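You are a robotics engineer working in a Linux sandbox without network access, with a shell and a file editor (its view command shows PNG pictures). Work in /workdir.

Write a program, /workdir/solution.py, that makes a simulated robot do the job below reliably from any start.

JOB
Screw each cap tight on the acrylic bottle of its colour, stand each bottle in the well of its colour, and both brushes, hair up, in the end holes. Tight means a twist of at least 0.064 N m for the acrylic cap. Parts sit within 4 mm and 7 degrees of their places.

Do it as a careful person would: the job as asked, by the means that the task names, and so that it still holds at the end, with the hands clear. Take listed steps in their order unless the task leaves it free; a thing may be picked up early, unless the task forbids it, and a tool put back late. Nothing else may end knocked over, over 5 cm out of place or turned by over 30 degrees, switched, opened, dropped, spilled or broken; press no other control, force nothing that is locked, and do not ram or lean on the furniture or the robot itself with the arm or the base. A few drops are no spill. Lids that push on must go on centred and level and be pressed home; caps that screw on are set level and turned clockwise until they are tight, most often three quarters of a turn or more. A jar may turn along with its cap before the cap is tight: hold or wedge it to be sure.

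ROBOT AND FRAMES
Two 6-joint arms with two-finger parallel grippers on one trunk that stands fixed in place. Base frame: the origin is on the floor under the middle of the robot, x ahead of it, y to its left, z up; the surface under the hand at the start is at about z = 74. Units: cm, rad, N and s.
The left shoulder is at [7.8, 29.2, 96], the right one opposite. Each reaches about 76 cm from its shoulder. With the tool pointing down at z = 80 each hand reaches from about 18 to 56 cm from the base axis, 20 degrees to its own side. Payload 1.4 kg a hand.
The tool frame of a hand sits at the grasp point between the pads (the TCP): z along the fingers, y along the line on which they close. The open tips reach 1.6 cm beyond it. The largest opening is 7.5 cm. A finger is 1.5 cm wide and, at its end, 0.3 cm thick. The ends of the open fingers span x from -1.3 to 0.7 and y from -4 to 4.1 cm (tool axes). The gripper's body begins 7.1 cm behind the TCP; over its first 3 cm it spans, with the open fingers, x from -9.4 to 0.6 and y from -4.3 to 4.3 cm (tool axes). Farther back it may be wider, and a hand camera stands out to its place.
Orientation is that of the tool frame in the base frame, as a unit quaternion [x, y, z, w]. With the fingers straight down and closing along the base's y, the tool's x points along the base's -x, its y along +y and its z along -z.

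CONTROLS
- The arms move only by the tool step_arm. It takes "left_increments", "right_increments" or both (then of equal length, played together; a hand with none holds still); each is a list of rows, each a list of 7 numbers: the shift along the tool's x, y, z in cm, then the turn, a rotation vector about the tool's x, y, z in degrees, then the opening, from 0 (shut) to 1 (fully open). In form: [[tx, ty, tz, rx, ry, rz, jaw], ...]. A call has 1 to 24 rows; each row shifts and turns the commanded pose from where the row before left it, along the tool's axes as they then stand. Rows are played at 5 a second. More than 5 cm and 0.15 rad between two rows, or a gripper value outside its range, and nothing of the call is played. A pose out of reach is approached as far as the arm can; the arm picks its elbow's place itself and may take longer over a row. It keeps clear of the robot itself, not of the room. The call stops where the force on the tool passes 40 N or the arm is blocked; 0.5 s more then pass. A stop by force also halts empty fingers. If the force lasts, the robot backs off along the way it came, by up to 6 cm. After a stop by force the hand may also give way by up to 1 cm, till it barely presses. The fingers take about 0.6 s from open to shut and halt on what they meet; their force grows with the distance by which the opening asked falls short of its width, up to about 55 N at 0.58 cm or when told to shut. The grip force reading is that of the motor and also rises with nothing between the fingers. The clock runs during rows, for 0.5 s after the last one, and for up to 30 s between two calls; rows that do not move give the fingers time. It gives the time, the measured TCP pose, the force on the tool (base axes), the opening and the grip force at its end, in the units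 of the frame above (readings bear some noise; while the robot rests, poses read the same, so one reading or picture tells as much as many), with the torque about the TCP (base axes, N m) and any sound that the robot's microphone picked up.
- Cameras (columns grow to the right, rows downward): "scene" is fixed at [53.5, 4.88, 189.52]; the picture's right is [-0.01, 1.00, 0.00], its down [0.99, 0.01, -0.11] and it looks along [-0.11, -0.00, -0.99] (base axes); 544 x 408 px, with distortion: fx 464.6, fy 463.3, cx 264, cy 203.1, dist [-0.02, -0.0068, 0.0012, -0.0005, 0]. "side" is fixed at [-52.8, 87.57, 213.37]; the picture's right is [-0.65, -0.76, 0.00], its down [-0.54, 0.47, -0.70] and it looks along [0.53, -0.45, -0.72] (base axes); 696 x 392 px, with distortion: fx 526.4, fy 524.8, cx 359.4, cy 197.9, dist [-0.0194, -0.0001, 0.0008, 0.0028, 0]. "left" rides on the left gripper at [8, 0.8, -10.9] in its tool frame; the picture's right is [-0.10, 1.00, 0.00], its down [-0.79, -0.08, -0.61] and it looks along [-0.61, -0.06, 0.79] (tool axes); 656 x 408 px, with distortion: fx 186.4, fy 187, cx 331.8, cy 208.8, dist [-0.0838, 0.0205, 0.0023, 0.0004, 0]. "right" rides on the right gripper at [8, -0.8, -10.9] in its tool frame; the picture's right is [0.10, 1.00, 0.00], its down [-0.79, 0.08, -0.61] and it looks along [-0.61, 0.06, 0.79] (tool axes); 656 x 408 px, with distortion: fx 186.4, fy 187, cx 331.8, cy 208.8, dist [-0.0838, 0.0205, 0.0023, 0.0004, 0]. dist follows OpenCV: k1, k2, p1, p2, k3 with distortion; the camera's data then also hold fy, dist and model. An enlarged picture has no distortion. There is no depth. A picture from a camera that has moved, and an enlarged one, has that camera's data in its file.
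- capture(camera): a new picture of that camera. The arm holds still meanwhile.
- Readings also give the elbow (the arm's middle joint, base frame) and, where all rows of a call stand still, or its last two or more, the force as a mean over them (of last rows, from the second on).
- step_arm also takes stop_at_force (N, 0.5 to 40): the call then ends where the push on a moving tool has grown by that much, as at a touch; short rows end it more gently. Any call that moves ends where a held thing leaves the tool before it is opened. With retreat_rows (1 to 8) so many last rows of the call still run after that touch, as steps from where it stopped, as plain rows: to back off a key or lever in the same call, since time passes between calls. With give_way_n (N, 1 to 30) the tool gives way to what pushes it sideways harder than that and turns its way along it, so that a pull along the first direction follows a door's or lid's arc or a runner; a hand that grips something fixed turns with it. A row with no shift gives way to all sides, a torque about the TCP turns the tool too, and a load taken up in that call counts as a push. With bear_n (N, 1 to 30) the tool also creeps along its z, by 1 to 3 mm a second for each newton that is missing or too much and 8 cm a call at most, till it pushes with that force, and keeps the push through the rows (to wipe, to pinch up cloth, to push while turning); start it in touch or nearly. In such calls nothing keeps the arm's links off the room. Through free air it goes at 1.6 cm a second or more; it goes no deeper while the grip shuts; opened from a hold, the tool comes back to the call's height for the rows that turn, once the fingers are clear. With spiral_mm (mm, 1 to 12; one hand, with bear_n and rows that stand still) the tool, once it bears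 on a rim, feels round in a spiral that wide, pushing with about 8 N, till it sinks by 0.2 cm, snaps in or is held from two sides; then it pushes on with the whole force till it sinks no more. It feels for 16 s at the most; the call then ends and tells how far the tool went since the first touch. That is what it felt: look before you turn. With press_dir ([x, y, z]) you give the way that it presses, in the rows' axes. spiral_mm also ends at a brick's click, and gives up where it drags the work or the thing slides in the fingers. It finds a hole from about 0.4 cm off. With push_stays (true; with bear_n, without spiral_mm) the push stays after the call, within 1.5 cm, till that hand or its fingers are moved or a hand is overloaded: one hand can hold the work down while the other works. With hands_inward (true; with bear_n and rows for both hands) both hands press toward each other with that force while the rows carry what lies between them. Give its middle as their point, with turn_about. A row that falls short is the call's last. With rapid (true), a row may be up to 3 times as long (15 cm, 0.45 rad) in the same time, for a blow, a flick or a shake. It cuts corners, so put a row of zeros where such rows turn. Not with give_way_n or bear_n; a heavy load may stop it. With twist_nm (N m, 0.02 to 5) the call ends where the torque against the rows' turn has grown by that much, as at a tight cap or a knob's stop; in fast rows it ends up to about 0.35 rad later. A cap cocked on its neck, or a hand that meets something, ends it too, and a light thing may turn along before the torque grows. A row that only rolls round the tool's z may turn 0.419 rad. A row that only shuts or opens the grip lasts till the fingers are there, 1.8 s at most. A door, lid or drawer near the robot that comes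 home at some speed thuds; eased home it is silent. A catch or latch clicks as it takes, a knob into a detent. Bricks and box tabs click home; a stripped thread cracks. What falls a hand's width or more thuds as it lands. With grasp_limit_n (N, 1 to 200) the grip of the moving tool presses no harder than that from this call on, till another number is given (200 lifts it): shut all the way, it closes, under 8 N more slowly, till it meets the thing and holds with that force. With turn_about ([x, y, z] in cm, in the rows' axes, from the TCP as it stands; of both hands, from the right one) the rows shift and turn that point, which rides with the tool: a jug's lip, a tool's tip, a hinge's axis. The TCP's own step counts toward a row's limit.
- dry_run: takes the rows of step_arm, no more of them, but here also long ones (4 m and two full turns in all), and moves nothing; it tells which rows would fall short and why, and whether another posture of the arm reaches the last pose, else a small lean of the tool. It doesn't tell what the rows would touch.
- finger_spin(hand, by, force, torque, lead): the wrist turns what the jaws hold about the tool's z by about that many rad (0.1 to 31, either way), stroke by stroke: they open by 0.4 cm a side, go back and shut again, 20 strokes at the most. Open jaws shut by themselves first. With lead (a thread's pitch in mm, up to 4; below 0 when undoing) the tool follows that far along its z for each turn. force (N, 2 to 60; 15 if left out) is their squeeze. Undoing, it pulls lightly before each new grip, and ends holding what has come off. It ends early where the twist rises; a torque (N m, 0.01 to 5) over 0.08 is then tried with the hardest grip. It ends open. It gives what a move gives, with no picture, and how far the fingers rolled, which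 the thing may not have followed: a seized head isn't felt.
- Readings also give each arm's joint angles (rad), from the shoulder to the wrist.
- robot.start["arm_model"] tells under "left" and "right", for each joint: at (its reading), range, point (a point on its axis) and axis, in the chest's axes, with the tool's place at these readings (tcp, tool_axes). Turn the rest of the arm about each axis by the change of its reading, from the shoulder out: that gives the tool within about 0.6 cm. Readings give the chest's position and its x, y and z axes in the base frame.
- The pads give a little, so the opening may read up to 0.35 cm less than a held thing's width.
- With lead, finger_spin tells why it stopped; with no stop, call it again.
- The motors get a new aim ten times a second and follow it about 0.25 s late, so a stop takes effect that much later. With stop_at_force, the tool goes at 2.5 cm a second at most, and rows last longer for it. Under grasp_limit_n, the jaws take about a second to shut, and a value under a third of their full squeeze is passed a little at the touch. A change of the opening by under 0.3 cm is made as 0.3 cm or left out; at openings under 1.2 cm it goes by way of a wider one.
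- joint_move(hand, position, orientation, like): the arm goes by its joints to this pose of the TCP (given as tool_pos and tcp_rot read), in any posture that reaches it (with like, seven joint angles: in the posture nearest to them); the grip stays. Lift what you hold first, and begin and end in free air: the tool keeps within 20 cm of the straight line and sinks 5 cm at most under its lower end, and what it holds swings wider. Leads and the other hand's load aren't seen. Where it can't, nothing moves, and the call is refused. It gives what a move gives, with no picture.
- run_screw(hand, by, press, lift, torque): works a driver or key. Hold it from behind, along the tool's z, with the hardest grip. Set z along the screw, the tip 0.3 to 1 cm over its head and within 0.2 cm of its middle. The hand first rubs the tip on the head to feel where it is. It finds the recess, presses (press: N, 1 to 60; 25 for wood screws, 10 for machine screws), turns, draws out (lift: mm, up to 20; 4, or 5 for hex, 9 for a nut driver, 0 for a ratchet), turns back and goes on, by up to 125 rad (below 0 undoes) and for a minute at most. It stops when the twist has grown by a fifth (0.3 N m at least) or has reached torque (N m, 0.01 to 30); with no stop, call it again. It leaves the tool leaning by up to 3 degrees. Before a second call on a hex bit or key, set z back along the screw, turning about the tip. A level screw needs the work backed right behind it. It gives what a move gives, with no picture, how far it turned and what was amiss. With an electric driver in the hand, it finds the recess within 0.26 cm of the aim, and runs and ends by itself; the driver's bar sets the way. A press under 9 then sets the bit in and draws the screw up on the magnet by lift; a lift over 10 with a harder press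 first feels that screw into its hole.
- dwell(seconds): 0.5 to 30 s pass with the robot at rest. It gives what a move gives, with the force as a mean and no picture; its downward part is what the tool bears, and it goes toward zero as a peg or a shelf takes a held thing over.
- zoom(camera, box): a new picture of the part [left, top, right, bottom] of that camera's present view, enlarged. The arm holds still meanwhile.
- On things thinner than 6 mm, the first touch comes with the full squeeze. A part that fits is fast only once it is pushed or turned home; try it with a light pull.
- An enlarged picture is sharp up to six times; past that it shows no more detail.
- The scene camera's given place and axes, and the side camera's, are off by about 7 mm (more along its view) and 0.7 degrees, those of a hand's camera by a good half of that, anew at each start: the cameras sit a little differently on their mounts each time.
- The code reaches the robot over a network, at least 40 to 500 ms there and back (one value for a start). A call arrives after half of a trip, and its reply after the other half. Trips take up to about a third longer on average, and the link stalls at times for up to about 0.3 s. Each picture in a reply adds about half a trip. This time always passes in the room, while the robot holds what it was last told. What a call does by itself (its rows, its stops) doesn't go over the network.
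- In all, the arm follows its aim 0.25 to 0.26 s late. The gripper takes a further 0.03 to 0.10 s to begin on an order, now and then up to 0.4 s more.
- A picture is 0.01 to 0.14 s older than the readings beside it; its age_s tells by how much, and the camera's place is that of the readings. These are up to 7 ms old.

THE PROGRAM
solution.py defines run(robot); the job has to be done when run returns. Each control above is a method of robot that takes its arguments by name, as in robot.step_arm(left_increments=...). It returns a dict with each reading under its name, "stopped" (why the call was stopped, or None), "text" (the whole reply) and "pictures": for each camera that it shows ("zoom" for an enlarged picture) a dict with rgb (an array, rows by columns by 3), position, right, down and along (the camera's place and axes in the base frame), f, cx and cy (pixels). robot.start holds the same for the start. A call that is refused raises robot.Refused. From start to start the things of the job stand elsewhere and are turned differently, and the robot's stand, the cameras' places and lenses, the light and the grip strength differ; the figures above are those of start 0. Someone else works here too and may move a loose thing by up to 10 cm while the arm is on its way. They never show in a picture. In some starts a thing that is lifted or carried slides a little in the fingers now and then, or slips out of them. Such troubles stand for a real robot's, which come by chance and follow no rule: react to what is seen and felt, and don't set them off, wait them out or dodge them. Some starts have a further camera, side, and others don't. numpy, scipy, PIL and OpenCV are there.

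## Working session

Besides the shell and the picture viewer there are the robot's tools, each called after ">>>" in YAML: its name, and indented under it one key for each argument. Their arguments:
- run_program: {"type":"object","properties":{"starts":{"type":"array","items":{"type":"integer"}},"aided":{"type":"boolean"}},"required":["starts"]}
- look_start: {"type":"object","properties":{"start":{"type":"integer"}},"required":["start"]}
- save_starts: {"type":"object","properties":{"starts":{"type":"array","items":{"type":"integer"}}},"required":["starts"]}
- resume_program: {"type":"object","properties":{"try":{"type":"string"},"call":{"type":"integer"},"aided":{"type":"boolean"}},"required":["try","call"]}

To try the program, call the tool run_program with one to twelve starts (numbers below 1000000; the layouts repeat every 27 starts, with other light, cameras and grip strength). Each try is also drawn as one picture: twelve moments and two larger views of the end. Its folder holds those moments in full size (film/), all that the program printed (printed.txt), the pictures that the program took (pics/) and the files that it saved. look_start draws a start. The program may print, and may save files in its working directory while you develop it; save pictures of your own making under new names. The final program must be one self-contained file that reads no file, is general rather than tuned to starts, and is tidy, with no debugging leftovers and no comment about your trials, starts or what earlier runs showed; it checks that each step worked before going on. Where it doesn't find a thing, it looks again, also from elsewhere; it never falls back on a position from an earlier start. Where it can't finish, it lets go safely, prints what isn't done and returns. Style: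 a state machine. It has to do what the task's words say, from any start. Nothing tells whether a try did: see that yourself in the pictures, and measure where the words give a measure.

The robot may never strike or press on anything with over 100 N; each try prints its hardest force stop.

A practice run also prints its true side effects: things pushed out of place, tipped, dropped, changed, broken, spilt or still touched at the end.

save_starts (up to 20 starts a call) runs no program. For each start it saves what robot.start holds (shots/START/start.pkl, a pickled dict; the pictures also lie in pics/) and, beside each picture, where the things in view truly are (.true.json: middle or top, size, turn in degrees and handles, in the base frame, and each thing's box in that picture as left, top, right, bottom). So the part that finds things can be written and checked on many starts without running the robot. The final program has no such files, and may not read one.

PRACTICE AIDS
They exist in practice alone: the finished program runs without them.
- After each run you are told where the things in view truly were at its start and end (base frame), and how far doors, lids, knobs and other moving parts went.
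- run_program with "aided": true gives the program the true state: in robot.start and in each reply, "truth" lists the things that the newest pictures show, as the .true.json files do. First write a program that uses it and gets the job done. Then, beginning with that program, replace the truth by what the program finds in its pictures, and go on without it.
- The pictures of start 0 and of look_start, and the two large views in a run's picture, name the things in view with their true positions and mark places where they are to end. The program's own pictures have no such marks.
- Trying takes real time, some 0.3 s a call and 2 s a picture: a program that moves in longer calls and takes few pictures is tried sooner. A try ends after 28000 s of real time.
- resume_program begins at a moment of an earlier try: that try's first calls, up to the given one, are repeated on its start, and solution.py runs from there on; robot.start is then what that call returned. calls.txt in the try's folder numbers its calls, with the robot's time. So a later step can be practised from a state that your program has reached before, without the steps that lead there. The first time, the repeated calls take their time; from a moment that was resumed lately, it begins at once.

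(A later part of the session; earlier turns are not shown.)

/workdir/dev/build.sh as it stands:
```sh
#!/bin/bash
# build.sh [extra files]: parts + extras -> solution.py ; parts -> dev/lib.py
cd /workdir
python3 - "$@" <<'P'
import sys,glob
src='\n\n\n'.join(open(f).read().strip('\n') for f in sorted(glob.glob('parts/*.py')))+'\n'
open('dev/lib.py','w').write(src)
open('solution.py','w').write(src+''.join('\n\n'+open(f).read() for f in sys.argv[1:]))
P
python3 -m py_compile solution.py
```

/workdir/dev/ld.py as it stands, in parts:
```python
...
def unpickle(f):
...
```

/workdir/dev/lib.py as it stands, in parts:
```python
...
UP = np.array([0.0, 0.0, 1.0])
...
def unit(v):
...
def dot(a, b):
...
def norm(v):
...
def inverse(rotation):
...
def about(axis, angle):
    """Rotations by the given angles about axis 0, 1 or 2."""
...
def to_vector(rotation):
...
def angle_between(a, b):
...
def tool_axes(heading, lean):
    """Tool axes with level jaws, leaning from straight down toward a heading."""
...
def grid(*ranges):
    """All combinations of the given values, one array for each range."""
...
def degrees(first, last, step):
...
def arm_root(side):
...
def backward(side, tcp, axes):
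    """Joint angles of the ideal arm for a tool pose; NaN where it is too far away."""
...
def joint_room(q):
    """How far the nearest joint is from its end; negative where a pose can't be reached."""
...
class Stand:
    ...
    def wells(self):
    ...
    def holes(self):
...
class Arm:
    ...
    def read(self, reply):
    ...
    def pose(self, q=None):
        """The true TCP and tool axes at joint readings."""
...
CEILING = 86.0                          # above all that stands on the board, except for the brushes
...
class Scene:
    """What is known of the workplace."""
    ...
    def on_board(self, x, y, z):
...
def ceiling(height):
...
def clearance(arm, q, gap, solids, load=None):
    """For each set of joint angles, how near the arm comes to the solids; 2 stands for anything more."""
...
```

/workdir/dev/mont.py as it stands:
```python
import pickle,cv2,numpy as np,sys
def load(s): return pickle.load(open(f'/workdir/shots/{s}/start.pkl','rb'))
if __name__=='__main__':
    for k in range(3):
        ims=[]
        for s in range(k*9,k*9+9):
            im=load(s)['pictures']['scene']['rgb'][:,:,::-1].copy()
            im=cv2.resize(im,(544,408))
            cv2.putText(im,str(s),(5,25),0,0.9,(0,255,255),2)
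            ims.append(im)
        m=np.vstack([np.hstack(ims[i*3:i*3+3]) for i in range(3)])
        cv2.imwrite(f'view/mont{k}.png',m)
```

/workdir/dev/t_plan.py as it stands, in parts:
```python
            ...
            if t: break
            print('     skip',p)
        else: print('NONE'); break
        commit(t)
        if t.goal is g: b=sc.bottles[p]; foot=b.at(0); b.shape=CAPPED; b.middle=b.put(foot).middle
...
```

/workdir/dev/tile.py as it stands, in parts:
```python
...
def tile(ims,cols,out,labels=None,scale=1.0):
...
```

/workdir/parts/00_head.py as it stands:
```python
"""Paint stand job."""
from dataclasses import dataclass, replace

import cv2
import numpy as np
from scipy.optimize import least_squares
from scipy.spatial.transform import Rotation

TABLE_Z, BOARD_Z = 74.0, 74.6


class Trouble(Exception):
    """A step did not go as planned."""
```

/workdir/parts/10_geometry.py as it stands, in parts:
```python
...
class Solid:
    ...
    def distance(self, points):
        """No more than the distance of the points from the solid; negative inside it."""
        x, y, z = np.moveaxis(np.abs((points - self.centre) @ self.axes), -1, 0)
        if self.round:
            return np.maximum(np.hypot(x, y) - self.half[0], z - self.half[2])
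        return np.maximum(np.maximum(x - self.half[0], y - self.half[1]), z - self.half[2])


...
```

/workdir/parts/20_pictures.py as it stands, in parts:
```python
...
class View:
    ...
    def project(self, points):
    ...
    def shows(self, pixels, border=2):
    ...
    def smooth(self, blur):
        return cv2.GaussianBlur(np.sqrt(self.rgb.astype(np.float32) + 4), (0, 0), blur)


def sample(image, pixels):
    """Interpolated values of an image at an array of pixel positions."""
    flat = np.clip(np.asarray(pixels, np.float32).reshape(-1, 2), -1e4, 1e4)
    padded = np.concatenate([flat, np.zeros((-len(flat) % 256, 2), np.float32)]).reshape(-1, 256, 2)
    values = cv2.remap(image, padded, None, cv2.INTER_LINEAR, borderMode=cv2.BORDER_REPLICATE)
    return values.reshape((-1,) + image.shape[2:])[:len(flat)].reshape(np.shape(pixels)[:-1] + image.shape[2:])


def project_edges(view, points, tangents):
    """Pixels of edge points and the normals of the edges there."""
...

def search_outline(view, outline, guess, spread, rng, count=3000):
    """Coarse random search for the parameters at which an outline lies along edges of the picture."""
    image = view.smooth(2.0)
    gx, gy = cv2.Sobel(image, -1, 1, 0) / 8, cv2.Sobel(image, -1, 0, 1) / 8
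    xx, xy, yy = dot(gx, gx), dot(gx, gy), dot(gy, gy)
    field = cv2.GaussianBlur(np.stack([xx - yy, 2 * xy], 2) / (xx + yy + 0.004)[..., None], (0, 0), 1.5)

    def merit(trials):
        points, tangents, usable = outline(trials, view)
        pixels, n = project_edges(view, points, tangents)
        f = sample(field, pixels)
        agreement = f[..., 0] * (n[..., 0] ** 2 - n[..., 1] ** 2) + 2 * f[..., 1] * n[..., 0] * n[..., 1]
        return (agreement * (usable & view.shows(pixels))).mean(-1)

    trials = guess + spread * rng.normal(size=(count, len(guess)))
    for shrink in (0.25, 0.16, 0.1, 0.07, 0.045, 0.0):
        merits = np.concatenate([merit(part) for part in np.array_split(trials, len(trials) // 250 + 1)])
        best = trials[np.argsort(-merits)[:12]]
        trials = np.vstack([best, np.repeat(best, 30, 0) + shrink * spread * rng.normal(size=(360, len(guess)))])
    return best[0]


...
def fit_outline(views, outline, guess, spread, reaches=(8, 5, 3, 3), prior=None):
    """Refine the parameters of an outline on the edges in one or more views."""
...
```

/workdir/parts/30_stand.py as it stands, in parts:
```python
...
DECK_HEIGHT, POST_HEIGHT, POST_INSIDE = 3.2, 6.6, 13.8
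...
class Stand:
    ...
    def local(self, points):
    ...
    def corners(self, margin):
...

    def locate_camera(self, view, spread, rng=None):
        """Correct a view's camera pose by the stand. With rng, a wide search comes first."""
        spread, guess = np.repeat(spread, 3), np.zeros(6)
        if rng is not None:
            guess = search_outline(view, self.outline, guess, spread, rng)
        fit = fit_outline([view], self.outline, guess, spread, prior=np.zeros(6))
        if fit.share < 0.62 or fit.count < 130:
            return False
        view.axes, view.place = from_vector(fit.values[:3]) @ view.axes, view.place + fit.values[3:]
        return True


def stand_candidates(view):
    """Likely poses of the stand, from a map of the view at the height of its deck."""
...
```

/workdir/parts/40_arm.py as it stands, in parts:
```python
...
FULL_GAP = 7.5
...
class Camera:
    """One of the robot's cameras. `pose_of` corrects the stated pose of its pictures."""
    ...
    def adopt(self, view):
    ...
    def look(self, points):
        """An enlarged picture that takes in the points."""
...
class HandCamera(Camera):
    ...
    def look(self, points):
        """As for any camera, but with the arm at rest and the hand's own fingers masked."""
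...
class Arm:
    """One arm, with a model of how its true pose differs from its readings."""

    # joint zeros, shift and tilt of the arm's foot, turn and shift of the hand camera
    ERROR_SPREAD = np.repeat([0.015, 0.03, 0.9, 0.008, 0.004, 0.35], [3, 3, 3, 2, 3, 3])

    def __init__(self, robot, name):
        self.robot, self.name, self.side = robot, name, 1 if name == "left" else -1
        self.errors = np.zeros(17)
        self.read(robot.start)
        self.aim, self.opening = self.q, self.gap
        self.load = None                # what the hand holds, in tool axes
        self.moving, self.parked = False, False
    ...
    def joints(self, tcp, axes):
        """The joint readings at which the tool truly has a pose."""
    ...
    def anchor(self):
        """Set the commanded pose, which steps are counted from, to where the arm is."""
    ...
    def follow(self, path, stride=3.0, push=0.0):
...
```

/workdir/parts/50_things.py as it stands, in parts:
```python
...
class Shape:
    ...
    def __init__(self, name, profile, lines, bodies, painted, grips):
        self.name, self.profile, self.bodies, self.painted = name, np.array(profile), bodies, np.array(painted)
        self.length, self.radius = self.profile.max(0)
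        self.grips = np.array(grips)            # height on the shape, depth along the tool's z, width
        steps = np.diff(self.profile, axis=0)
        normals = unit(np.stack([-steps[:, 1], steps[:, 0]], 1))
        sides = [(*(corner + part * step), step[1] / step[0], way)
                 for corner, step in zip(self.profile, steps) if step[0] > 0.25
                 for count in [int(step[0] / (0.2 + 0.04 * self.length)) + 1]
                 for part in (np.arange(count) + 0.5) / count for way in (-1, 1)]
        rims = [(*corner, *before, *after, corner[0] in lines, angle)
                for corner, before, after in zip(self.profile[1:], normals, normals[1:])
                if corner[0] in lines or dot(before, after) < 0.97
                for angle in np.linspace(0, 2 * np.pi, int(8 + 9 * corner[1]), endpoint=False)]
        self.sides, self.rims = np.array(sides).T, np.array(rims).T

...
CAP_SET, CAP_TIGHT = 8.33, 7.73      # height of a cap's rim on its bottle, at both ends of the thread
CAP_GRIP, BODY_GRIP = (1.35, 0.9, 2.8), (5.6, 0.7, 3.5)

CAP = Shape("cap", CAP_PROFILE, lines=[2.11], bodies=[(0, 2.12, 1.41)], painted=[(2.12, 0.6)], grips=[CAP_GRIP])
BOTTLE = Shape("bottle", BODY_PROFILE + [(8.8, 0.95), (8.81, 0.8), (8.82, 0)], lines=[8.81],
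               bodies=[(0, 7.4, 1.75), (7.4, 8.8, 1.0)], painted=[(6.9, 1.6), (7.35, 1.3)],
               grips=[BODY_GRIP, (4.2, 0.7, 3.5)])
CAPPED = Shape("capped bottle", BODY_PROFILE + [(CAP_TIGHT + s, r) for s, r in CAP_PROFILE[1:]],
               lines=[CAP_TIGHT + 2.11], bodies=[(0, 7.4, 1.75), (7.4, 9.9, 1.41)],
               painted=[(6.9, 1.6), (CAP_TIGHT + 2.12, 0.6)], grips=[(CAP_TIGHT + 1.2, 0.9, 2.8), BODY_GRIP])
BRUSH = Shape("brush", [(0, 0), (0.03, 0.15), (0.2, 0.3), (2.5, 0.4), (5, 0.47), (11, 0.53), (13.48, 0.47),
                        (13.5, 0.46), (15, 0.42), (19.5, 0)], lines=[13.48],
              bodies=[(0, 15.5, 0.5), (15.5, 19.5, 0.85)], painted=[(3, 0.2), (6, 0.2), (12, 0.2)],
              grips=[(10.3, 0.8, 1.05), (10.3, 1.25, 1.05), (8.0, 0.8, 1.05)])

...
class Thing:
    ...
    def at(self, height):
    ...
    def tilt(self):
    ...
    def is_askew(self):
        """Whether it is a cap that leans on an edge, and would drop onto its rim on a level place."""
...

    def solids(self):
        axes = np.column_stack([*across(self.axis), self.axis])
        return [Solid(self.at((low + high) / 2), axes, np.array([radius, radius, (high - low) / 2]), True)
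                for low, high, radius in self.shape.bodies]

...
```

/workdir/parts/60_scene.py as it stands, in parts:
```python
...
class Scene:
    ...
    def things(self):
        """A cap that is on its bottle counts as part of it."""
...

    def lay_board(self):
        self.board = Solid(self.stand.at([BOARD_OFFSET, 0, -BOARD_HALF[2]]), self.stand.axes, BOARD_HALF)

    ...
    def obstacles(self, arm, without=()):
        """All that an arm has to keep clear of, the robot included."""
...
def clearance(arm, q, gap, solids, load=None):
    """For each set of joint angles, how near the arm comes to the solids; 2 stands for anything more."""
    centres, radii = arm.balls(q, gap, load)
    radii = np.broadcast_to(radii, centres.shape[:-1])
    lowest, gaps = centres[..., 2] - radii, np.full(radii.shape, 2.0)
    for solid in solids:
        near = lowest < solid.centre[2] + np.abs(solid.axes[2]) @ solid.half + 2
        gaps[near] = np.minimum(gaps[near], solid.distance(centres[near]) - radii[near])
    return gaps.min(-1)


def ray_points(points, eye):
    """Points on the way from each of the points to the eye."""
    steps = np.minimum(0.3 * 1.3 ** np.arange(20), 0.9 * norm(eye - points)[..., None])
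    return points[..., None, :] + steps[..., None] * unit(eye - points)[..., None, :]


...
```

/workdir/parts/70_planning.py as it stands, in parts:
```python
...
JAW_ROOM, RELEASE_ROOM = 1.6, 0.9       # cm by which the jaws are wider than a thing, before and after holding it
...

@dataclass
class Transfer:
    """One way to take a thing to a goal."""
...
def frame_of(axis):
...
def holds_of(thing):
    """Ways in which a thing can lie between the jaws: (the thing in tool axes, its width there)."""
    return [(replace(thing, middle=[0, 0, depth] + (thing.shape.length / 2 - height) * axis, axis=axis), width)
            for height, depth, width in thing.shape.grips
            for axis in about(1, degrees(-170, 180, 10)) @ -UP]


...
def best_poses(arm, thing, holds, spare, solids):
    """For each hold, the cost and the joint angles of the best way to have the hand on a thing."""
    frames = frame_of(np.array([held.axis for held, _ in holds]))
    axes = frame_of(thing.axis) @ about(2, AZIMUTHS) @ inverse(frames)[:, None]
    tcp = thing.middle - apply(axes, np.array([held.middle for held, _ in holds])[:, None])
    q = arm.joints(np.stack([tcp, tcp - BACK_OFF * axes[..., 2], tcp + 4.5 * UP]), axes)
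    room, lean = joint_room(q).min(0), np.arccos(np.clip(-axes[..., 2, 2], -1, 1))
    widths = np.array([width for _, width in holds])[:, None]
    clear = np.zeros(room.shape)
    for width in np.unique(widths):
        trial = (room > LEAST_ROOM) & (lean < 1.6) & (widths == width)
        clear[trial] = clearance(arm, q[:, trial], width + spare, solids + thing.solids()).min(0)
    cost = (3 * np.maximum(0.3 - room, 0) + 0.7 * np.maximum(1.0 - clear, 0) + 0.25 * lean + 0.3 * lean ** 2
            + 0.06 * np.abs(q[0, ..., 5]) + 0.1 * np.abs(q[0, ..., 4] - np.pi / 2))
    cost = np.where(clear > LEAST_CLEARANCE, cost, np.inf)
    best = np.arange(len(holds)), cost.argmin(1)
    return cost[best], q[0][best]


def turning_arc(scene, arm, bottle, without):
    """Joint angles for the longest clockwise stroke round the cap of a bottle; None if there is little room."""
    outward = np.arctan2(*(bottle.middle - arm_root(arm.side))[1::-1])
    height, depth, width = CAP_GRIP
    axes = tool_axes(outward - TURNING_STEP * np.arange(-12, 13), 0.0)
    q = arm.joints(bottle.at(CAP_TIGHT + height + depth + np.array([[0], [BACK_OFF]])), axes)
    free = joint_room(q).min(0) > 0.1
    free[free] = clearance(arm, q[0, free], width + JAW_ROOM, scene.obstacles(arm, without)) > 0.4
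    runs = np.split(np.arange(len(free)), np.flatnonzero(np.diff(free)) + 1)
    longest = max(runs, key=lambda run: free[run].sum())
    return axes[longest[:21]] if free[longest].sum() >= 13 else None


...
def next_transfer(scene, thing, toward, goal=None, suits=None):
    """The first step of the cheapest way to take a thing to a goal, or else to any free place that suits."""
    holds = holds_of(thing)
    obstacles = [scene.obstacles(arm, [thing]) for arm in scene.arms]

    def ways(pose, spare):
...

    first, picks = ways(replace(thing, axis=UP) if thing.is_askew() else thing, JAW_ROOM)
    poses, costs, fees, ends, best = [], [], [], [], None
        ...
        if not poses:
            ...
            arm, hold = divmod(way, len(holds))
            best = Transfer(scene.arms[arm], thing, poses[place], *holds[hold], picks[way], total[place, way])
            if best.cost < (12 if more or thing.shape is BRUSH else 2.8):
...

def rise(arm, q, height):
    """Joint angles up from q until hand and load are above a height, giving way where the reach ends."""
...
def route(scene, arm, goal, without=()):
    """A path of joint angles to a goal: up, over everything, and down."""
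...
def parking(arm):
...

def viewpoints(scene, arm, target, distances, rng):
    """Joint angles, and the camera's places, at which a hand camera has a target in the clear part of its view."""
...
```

```bash
cd /workdir; python3 - <<'E'
s=open('parts/70_planning.py').read()
s=s.replace('''    """Ways in which a thing can lie between the jaws: (the thing in tool axes, its width there)."""
    return [(replace(thing, middle=[0, 0, depth] + (thing.shape.length / 2 - height) * axis, axis=axis), width)
            for height, depth, width in thing.shape.grips
            for axis in about(1, degrees(-170, 180, 10)) @ -UP]
''','''    """Ways in which a thing can lie between the jaws: (the thing in tool axes, its width there, a cost)."""
    return [(replace(thing, middle=[0, 0, depth] + (thing.shape.length / 2 - height) * axis, axis=axis), width, fee)
            for height, depth, width, fee in thing.shape.grips
            for axis in about(1, degrees(-170, 180, 5 if thing.shape is BRUSH else 10)) @ -UP]
''')
s=s.replace('''    frames = frame_of(np.array([held.axis for held, _ in holds]))
''','''    helds, widths, fees = (np.array(part)[:, None] for part in zip(*holds))
    frames = frame_of(np.array([held.axis for held in helds[:, 0]]))
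''').replace("np.array([held.middle for held, _ in holds])[:, None])","np.array([held.middle for held in helds[:, 0]])[:, None])")
s=s.replace("    widths = np.array([width for _, width in holds])[:, None]\n","")
s=s.replace("+ 0.1 * np.abs(q[0, ..., 4] - np.pi / 2))","+ 0.1 * np.abs(q[0, ..., 4] - np.pi / 2) + fees)")
s=s.replace("*holds[hold], picks","*holds[hold][:2], picks")
s=s.replace("height, depth, width = CAP_GRIP","height, depth, width, _ = CAP_GRIP")
open('parts/70_planning.py','w').write(s)
s=open('parts/50_things.py').read()
s=s.replace("# height on the shape, depth along the tool's z, width","# height on the shape, depth along the tool's z, width, cost")
s=s.replace("(1.35, 0.9, 2.8), (5.6, 0.7, 3.5)","(1.35, 0.9, 2.8, 0), (5.6, 0.7, 3.5, 0)")
s=s.replace("grips=[CAP_GRIP])","\n            grips=[CAP_GRIP, (1.5, 1.1, 2.8, 0.4)])").replace("0.6)], \n","0.6)],\n")
s=s.replace("(4.2, 0.7, 3.5)","(4.2, 0.7, 3.5, 0)").replace("(CAP_TIGHT + 1.2, 0.9, 2.8)","(CAP_TIGHT + 1.2, 0.9, 2.8, 0)")
s=s.replace("grips=[(10.3, 0.8, 1.05), (10.3, 1.25, 1.05), (8.0, 0.8, 1.05)]","grips=[(10.0, 0.8, 1.05, 0), (11.0, 0.8, 1.05, 0.1), (8.0, 0.8, 1.05, 0.1), (10.0, 1.3, 1.05, 0.5)]")
open('parts/50_things.py','w').write(s)
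E
cat > dev/plan_all.sh <<'E'
cd /workdir; dev/build.sh; (python3 dev/t_plan.py $(seq 0 13) > /tmp/plan1.txt & python3 dev/t_plan.py $(seq 14 26) > /tmp/plan2.txt; wait); cat /tmp/plan1.txt /tmp/plan2.txt > /tmp/plan.txt; grep -c cost /tmp/plan.txt; awk '/==/{s=$3} /NONE|skip|LYING/{print s,$0} /time/{t=t" "$2} END{print t}' /tmp/plan.txt | uniq
E
sed -i "s/print('     skip',p)/print('     skip',p,sc.caps[p].middle,sc.caps[p].tilt()>.1,sc.bottles[p].middle)/" dev/t_plan.py; bash dev/plan_all.sh;  grep brush /tmp/plan.txt | awk '{print $2,$4,$6,$8}' | sort -k2 -n | tail -12
```

```text
457
1      skip 3 [60.   1.3 75.5] True [40.6 17.3 79. ]
1 NONE
4      skip 3 [ 20.5 -18.6  75.4] True [ 35.   -16.    79.01]
4      skip 4 [55.  26.3 75.5] True [ 26.4 -21.4  79. ]
4 NONE
6      bottle3 l cost 7.07 lean 30 held -120 from [31.7 55.2 75.7] -> [ 28.88 -18.88  76.35] LYING
6      skip 3 [17.3 -7.5 75.6] False [ 42.   -16.    79.01]
6 NONE
16      bottle4 r cost 6.95 lean 15 held -90 from [ 51.1 -53.3  75.8] -> [ 39.   -28.59  76.35] LYING
 15.6 12.4 9.9 15.3 13.7 15.6 13.2 8.9 13.5 13.0 13.1 13.9 13.5 13.0 12.0 18.6 17.8 18.6 10.2 14.0 12.0 12.6 12.3 8.4 17.1 15.8 11.9
l 6.72 25 -70
l 6.72 25 -70
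l 7.01 21 -75
l 7.01 21 -75
r 7.86 45 45
l 8.30 21 -75
l 8.30 21 -75
l 8.46 30 -60
l 10.34 21 -75
r 10.99 25 -70
r 10.99 25 -70
r 10.99 25 -70
```

```bash
cd /workdir; python3 - <<'E'
s=open('parts/70_planning.py').read()
s=s.replace("degrees(-170, 180, 5 if thing.shape is BRUSH else 10)","degrees(-175, 180, 5)")
a=s.index('def rise(')
s=s[:a]+'''def make_room(scene, blocked):
    """A transfer that takes away a neighbour of a thing that no hand can get at."""
    def reachable(without):
        return any(np.isfinite(best_poses(arm, blocked.as_gripped(), holds_of(blocked), JAW_ROOM,
                                          scene.obstacles(arm, [blocked] + without))[0]).any() for arm in scene.arms)

    near = [thing for thing in scene.things() if thing is not blocked and thing.middle is not None
            and norm(thing.middle - blocked.middle) < 22 and not scene.is_home(thing)]
    near.sort(key=lambda thing: (not reachable([thing]), norm(thing.middle - blocked.middle)))
    for thing in near:
        transfer = next_transfer(scene, thing, thing.middle, suits=lambda pose: norm(pose.middle - blocked.middle) > 22)
        if transfer:
            return transfer
    return None


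'''+s[a:]
s=s.replace("ways(replace(thing, axis=UP) if thing.is_askew() else thing, JAW_ROOM)","ways(thing.as_gripped(), JAW_ROOM)")
open('parts/70_planning.py','w').write(s)
s=open('parts/50_things.py').read()
s=s.replace('''    def solids(self):
        axes = np.column_stack''','''    def as_gripped(self):
        return replace(self, axis=UP) if self.is_askew() else self

    def solids(self):
        axes = np.column_stack''')
open('parts/50_things.py','w').write(s)
s=open('parts/60_scene.py').read()
s=s.replace('''    def lay_board(self):''','''    def homes(self, thing):
        """Where the foot of a thing may be at the end."""
        return {CAPPED: self.stand.wells()[thing.paint or 0][None], BRUSH: self.stand.holes()}.get(thing.shape, [])

    def is_home(self, thing):
        return thing.middle is not None and thing.tilt() < 0.12 and any(
            norm((thing.at(0) - foot) * [1, 1, 0.7]) < 0.45 for foot in self.homes(thing))

    def lay_board(self):''')
open('parts/60_scene.py','w').write(s)
s=open('dev/t_plan.py').read()
s=s.replace("        else: print('NONE'); break\n","        else:\n            g=None; t=make_room(sc,sc.caps[todo[0]]); print('     make room')\n            if not t: print('NONE'); break\n")
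open('dev/t_plan.py','w').write(s)
E
bash dev/plan_all.sh;  grep brush /tmp/plan.txt | awk '{print $2,$4,$6,$8}' | sort -k2 -n | tail -12; awk '/== start 4 /,/== start 5 /' /tmp/plan.txt
```

```text
Still running in the background as job /tmp/bash_jobs.1000/502106fed816 (pid 2904).
```

```bash
cd /workdir; ps aux | grep t_plan | head; tail -5 /tmp/plan1.txt /tmp/plan2.txt; uptime
```

```text
agent     3035  0.0  0.0   4320  2656 ?        S    08:30   0:00 grep t_plan
 08:30:08 up  1:47,  0 users,  load average: 4.02, 3.57, 2.22tail: option used in invalid context -- 5
```

```bash
cd /workdir; kill -- -$(cat /tmp/bash_jobs.1000/502106fed816/pid); export OPENBLAS_NUM_THREADS=1; timeout 500 python3 -u -m cProfile -s cumtime dev/t_plan.py 4 | head -60 | cut -c1-170
```

```text
== start 4 [42.6  8.  74.6] 0.0
     bottle0 l cost 1.33 lean 0 held 0 from [51.4 36.2 79. ] -> [45.  32.  74.6] 
     cap0 l cost 1.71 lean 0 held 0 from [21.   8.9 75.5] -> [39.  40.  74.6] 
     cap0 l cost 1.64 lean 0 held 0 from [39.   40.   75.66] -> [45.   32.   82.93] 
     cap1 l cost 2.54 lean 15 held -15 from [ 35.5 -13.6  75.6] -> [31.   33.4  82.92] 
     cap2 l cost 2.04 lean 10 held -10 from [30.6 43.2 75.6] -> [ 27.   -11.7   82.92] 
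     bottle3 l cost 1.54 lean 20 held -20 from [51.9 17.5 79. ] -> [ 35.  -16.   74.6] 
     skip 3 [ 20.5 -18.6  75.4] True [ 35.   -16.    79.01]
     skip 4 [55.  26.3 75.5] True [ 26.4 -21.4  79. ]
     make room
     bottle4 r cost 1.25 lean 0 held 0 from [ 26.4 -21.4  79. ] -> [ 43.  -20.   74.6] 
     cap3 r cost 2.01 lean 5 held 5 from [ 20.5 -18.6  75.4] -> [ 31.  -24.   74.6] 
     cap3 r cost 1.68 lean 0 held 0 from [ 31.   -24.    75.66] -> [ 35.   -16.    82.93] 
     skip 4 [55.  26.3 75.5] True [ 43.   -20.    79.01]
     make room
     capped bottle0 l cost 1.20 lean 0 held 0 from [45.   32.   79.52] -> [37.  40.  74.6] 
     cap4 l cost 3.60 lean 35 held -35 from [55.  26.3 75.5] -> [47.  32.  74.6] 
     cap4 l cost 3.91 lean 40 held -40 from [47.   32.   75.66] -> [ 43.   -20.    82.93] 
     capped bottle0 l cost 1.67 lean 10 held -10 from [37.   40.   79.52] -> [43.  -2.8 75.2] 
     capped bottle1 l cost 1.56 lean 0 held 0 from [31.   33.4  79.52] -> [43.   2.6 75.2] 
     capped bottle2 l cost 1.62 lean 0 held 0 from [ 27.   -11.7   79.52] -> [43.   8.  75.2] 
     capped bottle3 l cost 2.01 lean 20 held -20 from [ 35.   -16.    79.52] -> [43.  13.4 75.2] 
     capped bottle4 r cost 2.95 lean 0 held 0 from [ 43.   -20.    79.52] -> [ 29.  -10.   74.6] 
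     capped bottle4 l cost 1.62 lean 0 held 0 from [ 29.   -10.    79.52] -> [43.  18.8 75.2] 
     brushNone r cost 5.41 lean 45 held 45 from [26.   8.3 76.3] -> [43.  -7.3 75.2] 
     brushNone l cost 6.20 lean 25 held -65 from [30.8  8.3 76.3] -> [43.  23.3 75.2] 
   time 30.9
         1986938 function calls (1970449 primitive calls) in 31.264 seconds

   Ordered by: cumulative time

   ncalls  tottime  percall  cumtime  percall filename:lineno(function)
    518/1    0.004    0.000   31.268   31.268 {built-in method builtins.exec}
        1    0.003    0.003   31.268   31.268 t_plan.py:1(<module>)
      473    0.509    0.001   30.442    0.064 lib.py:900(best_poses)
       23    0.006    0.000   30.313    1.318 lib.py:959(next_transfer)
      234    0.013    0.000   29.972    0.128 lib.py:964(ways)
      674   15.168    0.023   28.097    0.042 lib.py:840(clearance)
       13    0.001    0.000   21.060    1.620 t_plan.py:21(cap_step)
    18199   10.708    0.001   10.950    0.001 lib.py:103(distance)
        2    0.000    0.000    5.418    2.709 lib.py:991(make_room)
      674    1.138    0.002    1.894    0.003 lib.py:536(balls)
      560    0.172    0.000    1.053    0.002 lib.py:531(joints)
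       71    0.002    0.000    1.022    0.014 __init__.py:1(<module>)
      701    0.619    0.001    0.860    0.001 lib.py:137(backward)
  897/805    0.001    0.000    0.721    0.001 {built-in method builtins.any}
     1646    0.225    0.000    0.668    0.000 lib.py:124(forward)
      560    0.067    0.000    0.520    0.001 lib.py:156(joint_room)
       10    0.000    0.000    0.495    0.049 {method 'sort' of 'list' objects}
        4    0.000    0.000    0.495    0.124 lib.py:999(<lambda>)
        4    0.000    0.000    0.495    0.124 lib.py:993(reachable)
        9    0.001    0.000    0.495    0.055 lib.py:994(<genexpr>)
    17326    0.493    0.000    0.493    0.000 {method 'reduce' of 'numpy.ufunc' objects}
     2478    0.004    0.000    0.478    0.000 {method 'min' of 'numpy.ndarray' objects}
     2478    0.002    0.000    0.475    0.000 _methods.py:45(_amin)
      832    0.039    0.000    0.410    0.000 lib.py:525(pose)
    36876    0.108    0.000    0.385    0.000 numeric.py:1482(moveaxis)
    632/1    0.002    0.000    0.376    0.376 <frozen importlib._bootstrap>:1349(_find_and_load)
    630/1    0.002    0.000    0.376    0.376 <frozen importlib._bootstrap>:1304(_find_and_load_unlocked)
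    603/1    0.001    0.000    0.376    0.376 <frozen importlib._bootstrap>:911(_load_unlocked)
```

```bash
cd /workdir; python3 - <<'E'
s=open('parts/60_scene.py').read()
a=s.index("    radii = np.broadcast_to(radii"); b=s.index("def ray_points")
s=s[:a]+'''    centres = np.ascontiguousarray(np.moveaxis(centres, -2, 0)).reshape(len(radii), -1, 3)
    gaps = np.full(centres.shape[1], 2.0)
    if len(gaps):
        low, high = centres.min(1) - radii[:, None] - 2, centres.max(1) + radii[:, None] + 2
        for solid in solids:
            reach = np.abs(solid.axes) @ solid.half
            near = np.all((low < solid.centre + reach) & (high > solid.centre - reach), -1)
            if near.any():
                gaps = np.minimum(gaps, (solid.distance(centres[near]) - radii[near, None]).min(0))
    return gaps.reshape(np.shape(q)[:-1])


'''+s[b:]
open('parts/60_scene.py','w').write(s)
s=open('parts/10_geometry.py').read()
s=s.replace("np.maximum(np.hypot(x, y) - self.half[0]","np.maximum(np.sqrt(x * x + y * y) - self.half[0]")
open('parts/10_geometry.py','w').write(s)
E
sed -i '1s/^/import os; os.environ["OPENBLAS_NUM_THREADS"]="1"\n/' dev/ld.py; dev/build.sh;  export OPENBLAS_NUM_THREADS=1; timeout 500 python3 -u -m cProfile -s tottime dev/t_plan.py 4 | grep -A12 -E "time [0-9]" | cut -c1-170
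```

```text
   time 15.5
         1988510 function calls (1972112 primitive calls) in 15.990 seconds

   Ordered by: internal time

   ncalls  tottime  percall  cumtime  percall filename:lineno(function)
    10915    5.863    0.001    6.003    0.001 lib.py:103(distance)
    61317    3.797    0.000    3.797    0.000 {method 'reduce' of 'numpy.ufunc' objects}
      674    1.444    0.002   12.975    0.019 lib.py:840(clearance)
      674    0.974    0.001    1.726    0.003 lib.py:536(balls)
      701    0.651    0.001    0.891    0.001 lib.py:137(backward)
      674    0.354    0.001    0.354    0.001 {built-in method numpy.ascontiguousarray}
    11447    0.330    0.000    0.355    0.000 lib.py:43(about)
```

```bash
cd /workdir; python3 - <<'E'
s=open('parts/70_planning.py').read()
a=s.index('def viewpoints(')
s=s[:a]+'''def viewpoints(scene, arm, target, distances, steepness, rng):
    """Joint angles, and the camera's places, at which a hand camera has a target in the clear part of its view."""
    count = 4000
    axes = tool_axes(rng.uniform(-2.2, 2.2, count), rng.uniform(-0.35, 1.2, count))
    axes = axes @ about(0, rng.uniform(-0.45, 0.45, count))
    eyes = target - axes @ unit([-0.2, 0, 1]) * rng.uniform(*distances, (count, 1))
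    q = arm.joints(eyes - axes @ arm.camera.mount_place, axes)
    usable = np.flatnonzero((joint_room(q) > 0.15) & (unit(eyes - target)[:, 2] > steepness))[:500]
    usable = usable[clearance(arm, q[usable], FULL_GAP, scene.obstacles(arm) + [ceiling(CEILING + 1)]) > 1.9]
    return q[usable], eyes[usable]
'''
open('parts/70_planning.py','w').write(s)
s=open('parts/30_stand.py').read()
s=s.replace('''    def locate_camera(''','''    def refitted(self, views, spread, rng):
        """The stand where views with known cameras show it, or None."""
        def outline(pose, view):
            axes = inverse(about(2, pose[..., 2]))
            points = self.POINTS @ axes + pose[..., None, :] * [1, 1, 0] + BOARD_Z * UP
            return points, self.TANGENTS @ axes, dot(unit(view.place - points), self.NORMALS @ axes) > 0.2

        spread = spread * np.array([1, 1, 0.05])
        guess = search_outline(views, outline, np.append(self.origin[:2], self.yaw), spread, rng, 1000)
        fit = fit_outline(views, outline, guess, spread)
        return Stand(*fit.values) if fit.share > 0.45 and fit.count > 100 else None

    def locate_camera(''').replace("search_outline(view, self.outline","search_outline([view], self.outline")
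open('parts/30_stand.py','w').write(s)
s=open('parts/20_pictures.py').read()
a=s.index('def search_outline('); b=s.index('@dataclass\nclass Fit')
s=s[:a]+'''def outline_merit(views, outline, trials):
    """For each set of parameters, how well an outline runs along the edges in the views, from -1 to 1."""
    total, count = 0, 10
    for view in views:
        points, tangents, usable = outline(trials, view)
        pixels, n = project_edges(view, points, tangents)
        f, usable = sample(view.edge_field, pixels), usable & view.shows(pixels)
        agreement = f[..., 0] * (n[..., 0] ** 2 - n[..., 1] ** 2) + 2 * f[..., 1] * n[..., 0] * n[..., 1]
        total, count = total + (agreement * usable).sum(-1), count + usable.sum(-1)
    return total / np.maximum(count, 0.8 * np.median(count))


def search_outline(views, outline, guess, spread, rng, count=3000):
    """Coarse random search for the parameters at which an outline lies along edges in the views."""
    trials = guess + spread * rng.normal(size=(count, len(guess)))
    trials[0], keep = guess, max(count // 250, 4)
    for shrink in (0.25, 0.16, 0.1, 0.07, 0.045, 0.0):
        merits = np.concatenate([outline_merit(views, outline, part)
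                                 for part in np.array_split(trials, len(trials) // 400 + 1)])
        best = trials[np.argsort(-merits)[:keep]]
        trials = np.vstack([best, np.repeat(best, 30, 0) + shrink * spread * rng.normal(size=(30 * keep, len(guess)))])
    return best[0]


'''+s[b:]
s=s.replace('''        return cv2.GaussianBlur(np.sqrt(self.rgb.astype(np.float32) + 4), (0, 0), blur)
''','''        return cv2.GaussianBlur(np.sqrt(self.rgb.astype(np.float32) + 4), (0, 0), blur)

    @cached_property
    def edge_field(self):
        """The doubled angle of the edges' normals, as vectors that are short where there is no edge."""
        image = self.smooth(2.0)
        gx, gy = cv2.Sobel(image, -1, 1, 0) / 8, cv2.Sobel(image, -1, 0, 1) / 8
        xx, xy, yy = dot(gx, gx), dot(gx, gy), dot(gy, gy)
        return cv2.GaussianBlur(np.stack([xx - yy, 2 * xy], 2) / (xx + yy + 0.004)[..., None], (0, 0), 1.5)
''')
open('parts/20_pictures.py','w').write(s)
s=open('parts/00_head.py').read()
s=s.replace("from dataclasses import dataclass, replace\n","from dataclasses import dataclass, replace\nfrom functools import cached_property\n")
open('parts/00_head.py','w').write(s)
s=open('parts/40_arm.py').read()
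s=s.replace("[0.015, 0.03, 0.9, 0.008, 0.004, 0.35]","[0.02, 0.03, 1.5, 0.008, 0.004, 0.35]")
open('parts/40_arm.py','w').write(s)
E
cat > parts/85_eyes.py <<'E'
# ----------------------------------------------------------------- looking


class Surveyor:
    """Moves the hands through free air, and uses the cameras to keep the scene up to date."""

    def __init__(self, robot):
        self.arms = [Arm(robot, name) for name in ("left", "right")]
        self.scene, self.overhead = Scene(self.arms), Camera(robot, "scene")
        self.rng = np.random.default_rng(0)

    def park(self, arm):
        if not arm.parked:
            arm.follow(route(self.scene, arm, parking(arm)))
            arm.parked = True

    def park_both(self):
        for arm in sorted(self.arms, key=lambda arm: -arm.side * arm.pose()[0][1]):
            self.park(arm)

    def move(self, arm, q, without=()):
        """Take a hand to joint angles, with the other hand out of the way."""
        self.park(next(other for other in self.arms if other is not arm))
        arm.follow(route(self.scene, arm, q, without))

    def nearest_arm(self, point):
        return min(self.arms, key=lambda arm: norm(point - arm_root(arm.side)))

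    def look_at(self, arm, points, distances, earlier):
        """A picture of the points by a hand camera, from another side than the earlier ones; None if out of reach."""
        target = points.mean(0)
        q, eyes = viewpoints(self.scene, arm, target, distances, 0.55, self.rng)
        if not len(q):
            return None
        rays, solids = unit(eyes - target), self.scene.solids()
        merit = (0.6 * rays[:, 2] - 0.12 * norm(q - arm.q)
                 + np.min([np.full(len(q), 0.7)] + [angle_between(rays, unit(view.place - target))
                                                    for view in earlier if view.shows(view.project(target))], axis=0))
        self.move(arm, q[merit.argmax()])
        return arm.camera.look(points)

    def find_stand(self):
        """Look for the stand from above and, failing that, with each hand."""
        area = np.stack(grid([20, 70], [-45, 45], BOARD_Z), 1)
        for camera in [self.overhead] + [arm.camera for arm in self.arms]:
            if camera is not self.overhead:
                self.move(camera.arm, backward(camera.arm.side, np.array([30, 12 * camera.arm.side, 112]),
                                               tool_axes(-0.3 * camera.arm.side, 0.8)))
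            for candidate in stand_candidates(camera.look(area)):
                view = camera.look(candidate.corners(3))
                stand = candidate.refitted([view], 0.8, self.rng)
                if stand and stand.locate_camera(view, (0.012, 0.7), self.rng):
                    return stand
        raise Trouble("the stand is not to be found")

    def calibrate(self, arm):
        """Learn an arm's errors from pictures of the stand in many postures; gives the pictures."""
        stand, views, postures = self.scene.stand, [], []
        for _ in range(14):
            target = stand.at([0, self.rng.uniform(-4, 4), DECK_HEIGHT])
            q, eyes = viewpoints(self.scene, arm, target, (21, 30), 0.6, self.rng)
            q = q[stand.local(eyes)[:, 0] < 4]
            if not len(q):
                continue
            apart = norm((q[:, None] - postures) * [2, 1, 1, 1, 1.5, 0.7]).min(1) if postures else -norm(q - q.mean(0))
            postures.append(q[apart.argmax()])
            self.move(arm, postures[-1])
            view = arm.camera.look(stand.corners(4 if len(views) < 2 else 2))
            if stand.locate_camera(view, (0.015, 0.4) if views else (0.05, 1.0), self.rng):
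                views.append(view)
                misfit = arm.calibrate(views)
                if len(views) >= 8 and misfit < 2.5:
                    return views
        raise Trouble(f"the {arm.name} hand's camera doesn't make out the stand")

    def overhead_views(self):
        view = self.overhead.look(self.scene.stand.corners(3))
        if not self.scene.stand.locate_camera(view, (0.012, 0.7), self.rng):
            return []
        self.overhead.adopt(view)
        return [view] + [self.overhead.look(self.scene.on_board([x - 14, x + 14], [y - 16, y + 16], BOARD_Z))
                         for x, y in zip(*grid([-10, 10], [-42, -14, 14, 42]))]

    def sweep(self, earlier):
        """Pictures of the board and the table round it, by both hands."""
        views = []
        for x, y in zip(*grid([-42, -21, 0, 21, 42], [-9, 9])[::-1]):
            patch = self.scene.on_board([x - 13, x + 13], [y - 13, y + 13], BOARD_Z + 2)
            view = self.look_at(self.nearest_arm(patch.mean(0)), patch, (26, 33), earlier + views)
            views += [view] if view else []
        return views
E
cat > dev/harness.py <<'E'
import pickle, time, traceback
np.set_printoptions(precision=2,suppress=True,linewidth=200)
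LOGF=open('log.txt','w')
def P(*a): print(*a,file=LOGF,flush=True)
class Counting:
    """robot wrapper that counts calls (for resume_program) """
    def __init__(s,robot,n=0): s.__dict__.update(r=robot,n=n,start=robot.start,Refused=robot.Refused,last=robot.start,t=robot.start['t'],truth=[])
    def __getattr__(s,k):
        f=getattr(s.r,k)
        def g(**kw):
            s.n+=1; s.last=f(**kw); s.t=s.last.get('t',s.t)
            if s.last.get('pictures') and s.last.get('truth') is not None: s.truth=s.last['truth']
            if s.last.get('stopped'): P('   [call %d %s stopped: %s]'%(s.n,k,s.last['stopped']))
            return s.last
        return g
def dump(path,robot,obj):
    class Pk(pickle.Pickler):
        def persistent_id(s,o):
            if o is robot: return 'robot'
            if isinstance(o,type) and globals().get(o.__name__) is o: return 'cls:'+o.__name__
            if isinstance(o,Shape): return 'cls:'+[k for k in ('CAP','BOTTLE','CAPPED','BRUSH') if globals()[k] is o][0]
        def reducer_override(s,o):
            if isinstance(o,View):
                return (object.__new__,(View,),{k:(v.astype(np.uint8) if k=='hidden' and v is not None else v) for k,v in o.__dict__.items() if k not in ('edge_field','chroma','foreign')})
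            return NotImplemented
    with open(path,'wb') as f: Pk(f).dump(obj)
def load_state(path,robot):
    class Up(pickle.Unpickler):
        def persistent_load(s,p): return robot if p=='robot' else globals()[p[4:]]
    return Up(open(path,'rb')).load()
E
cat > dev/exp11.py <<'E'
def run(robot):
    robot=Counting(robot); t0=time.time()
    S=Surveyor(robot)
    _lc=Stand.locate_camera
    def lc(self,view,spread,rng=None):
        p,R=view.place,view.axes; ok=_lc(self,view,spread,rng); P('  locate',ok,view.place-p,np.degrees(to_vector(view.axes@R.T))); return ok
    Stand.locate_camera=lc
    for a in S.arms: a.anchor()
    S.park_both(); P('parked',robot.n,robot.t)
    S.scene.stand=S.find_stand(); S.scene.lay_board(); P('stand',S.scene.stand.origin,np.degrees(S.scene.stand.yaw),robot.n)
    over=S.overhead_views(); cal=[]
    for a in S.arms[::-1]:
        v=S.calibrate(a); cal.append(v); P(a.name,len(v),'misfit %.2f'%a.calibrate(v),np.degrees(a.errors[:6]),a.errors[6:9],np.degrees(a.errors[9:14]),a.errors[14:],robot.n,robot.t)
    sw=S.sweep([]); P('sweep',len(sw),robot.n,robot.t)
    S.park_both(); robot.capture(camera='scene')
    dump('survey.pkl',robot,dict(S=S,over=over,cal=cal,sweep=sw,truth=robot.truth,n=robot.n))
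    print('calls',robot.n,'t',robot.t,'real',time.time()-t0)
E
sed -i 's/    return Up(open(f,.rb.)).load()/    return Up(open(f,"rb")).load()/' dev/ld.py
dev/build.sh dev/harness.py dev/exp11.py
```

```text
(no output)
```

>>> run_program:
  starts: [0]
  aided: true

```text
start 0: the program ran to its end; ended at 165 s after 83 calls; force stops 0; side effects: none; picture: runs/017_start0/film.png
truly, at the start (base frame, cm): acrylic bottle middle [39.0, -31.0, 79.0], turned 178.0 degrees; acrylic bottle middle [55.5, 17.2, 79.0], turned -157.0 degrees; acrylic bottle middle [32.7, -36.3, 79.0], turned 143.0 degrees; acrylic bottle middle [39.6, 49.9, 75.7], turned 176.0 degrees; acrylic bottle middle [47.3, 35.9, 79.0], turned 0.0 degrees; shader brush middle [31.0, 3.3, 76.3], turned -1.0 degrees; shader brush middle [35.8, 3.3, 76.3], turned -1.0 degrees; acrylic cap middle [60.1, 22.9, 75.5], turned 9.0 degrees; acrylic cap middle [34.0, -20.2, 75.6], turned 165.0 degrees; acrylic cap middle [40.3, 18.3, 75.6], turned 125.0 degrees; acrylic cap middle [49.6, -29.9, 75.6], turned 10.0 degrees; acrylic cap middle [54.3, -5.1, 75.6], turned -61.0 degrees; painting board middle [43.0, 3.0, 75.1], turned -90.0 degrees; paint stand middle [47.6, 3.0, 77.9], turned -90.0 degrees
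truly, at the end (base frame, cm): acrylic bottle middle [39.0, -31.0, 79.0], turned 178.0 degrees; acrylic bottle middle [55.5, 17.2, 79.0], turned -157.0 degrees; acrylic bottle middle [32.7, -36.3, 79.0], turned 143.0 degrees; acrylic bottle middle [39.6, 49.9, 75.7], turned 176.0 degrees; acrylic bottle middle [47.3, 35.9, 79.0], turned 0.0 degrees; shader brush middle [31.0, 3.3, 76.3], turned -1.0 degrees; shader brush middle [35.8, 3.3, 76.3], turned -1.0 degrees; acrylic cap middle [60.1, 22.9, 75.5], turned 9.0 degrees; acrylic cap middle [34.0, -20.2, 75.6], turned 165.0 degrees; acrylic cap middle [40.3, 18.3, 75.6], turned 125.0 degrees; acrylic cap middle [49.6, -29.9, 75.6], turned 10.0 degrees; acrylic cap middle [54.3, -5.1, 75.6], turned -61.0 degrees
calls 83 t 165.2 real 208.66505599021912
```

```bash
cd /workdir; cat runs/017_start0/log.txt; ls -la runs/017_start0; python3 - <<'E'
import sys; sys.path.insert(0,'dev')
from ld import *
D=unpickle('runs/017_start0/survey.pkl')
tile([v.rgb[:,:,::-1].copy() for v in D['over'][1:]+D['sweep']+D['cal'][0][:2]],5,'view/a.png',scale=.5)
E
```

```text
parked 5 12.6
  locate True [-0.74  0.64 -1.37] [-0.3  -0.33  0.03]
stand [46.91  4.23 74.6 ] 0.4264631632127113 7
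  locate True [-0.77  0.6  -1.38] [-0.28 -0.35  0.02]
  locate True [-0.5   0.48 -0.28] [-0.79  1.05  1.72]
  locate True [-0.03  0.19  0.13] [-0.23 -0.53 -0.06]
  locate True [ 0.28  0.08 -0.38] [-0.29 -0.23 -0.23]
  locate True [ 0.22 -0.07 -0.05] [ 0.07 -0.05 -0.22]
  locate True [-0.11  0.08 -0.15] [-0.31 -0.06  0.16]
  locate True [ 0.24 -0.18 -0.02] [ 0.27  0.44 -0.33]
  locate True [0.04 0.1  0.08] [-0.07 -0.01  0.08]
  locate True [-0.09 -0.01 -0.  ] [ 0.06 -0.18  0.08]
right 8 misfit 1.10 [ 0.24  0.22  0.58  0.4  -0.87 -1.02] [-0.23  0.71  0.17] [-0.44 -0.49 -0.16  0.17 -0.01] [ 0.11 -0.1   0.37] 35 63.5
  locate True [ 0.57  1.01 -0.37] [0.17 3.32 1.94]
  locate True [-0.18  0.23 -0.43] [0.3  0.61 0.05]
  locate True [0.13 0.7  0.14] [0.62 0.17 0.01]
  locate True [-0.02 -0.24 -0.04] [-0.07 -0.22  0.02]
  locate True [-0.13 -0.15 -0.02] [ 0.09 -0.2   0.01]
  locate True [ 0.05  0.17 -0.09] [-0.05 -0.02  0.16]
  locate True [ 0.   -0.02  0.05] [ 0.21  0.13 -0.01]
  locate True [0.11 0.18 0.16] [-0.12  0.13  0.07]
left 8 misfit 0.91 [-1.14 -0.25  0.24  3.1  -0.53  0.97] [ 0.22  0.58 -0.36] [ 0.32 -0.25 -0.18 -0.25 -0.  ] [-0.39 -0.16  0.7 ] 57 117.7
sweep 10 81 160.5
total 36764
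drwxr-xr-x  4 agent agent     4096 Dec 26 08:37 .
drwxr-xr-x 19 agent agent     4096 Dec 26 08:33 ..
-rw-r--r--  1 agent agent     1455 Jan  1  1970 calls.txt
drwxr-xr-x  2 agent agent     4096 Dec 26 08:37 film
-rw-r--r--  1 agent agent  1118271 Jan  1  1970 film.png
-rw-r--r--  1 agent agent     1309 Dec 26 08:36 log.txt
drwxr-xr-x  2 agent agent     4096 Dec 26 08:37 pics
-rw-r--r--  1 agent agent       41 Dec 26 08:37 printed.txt
-rw-r--r--  1 agent agent    60244 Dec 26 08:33 solution.py
-rw-r--r--  1 agent agent 36430134 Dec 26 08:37 survey.pkl
```

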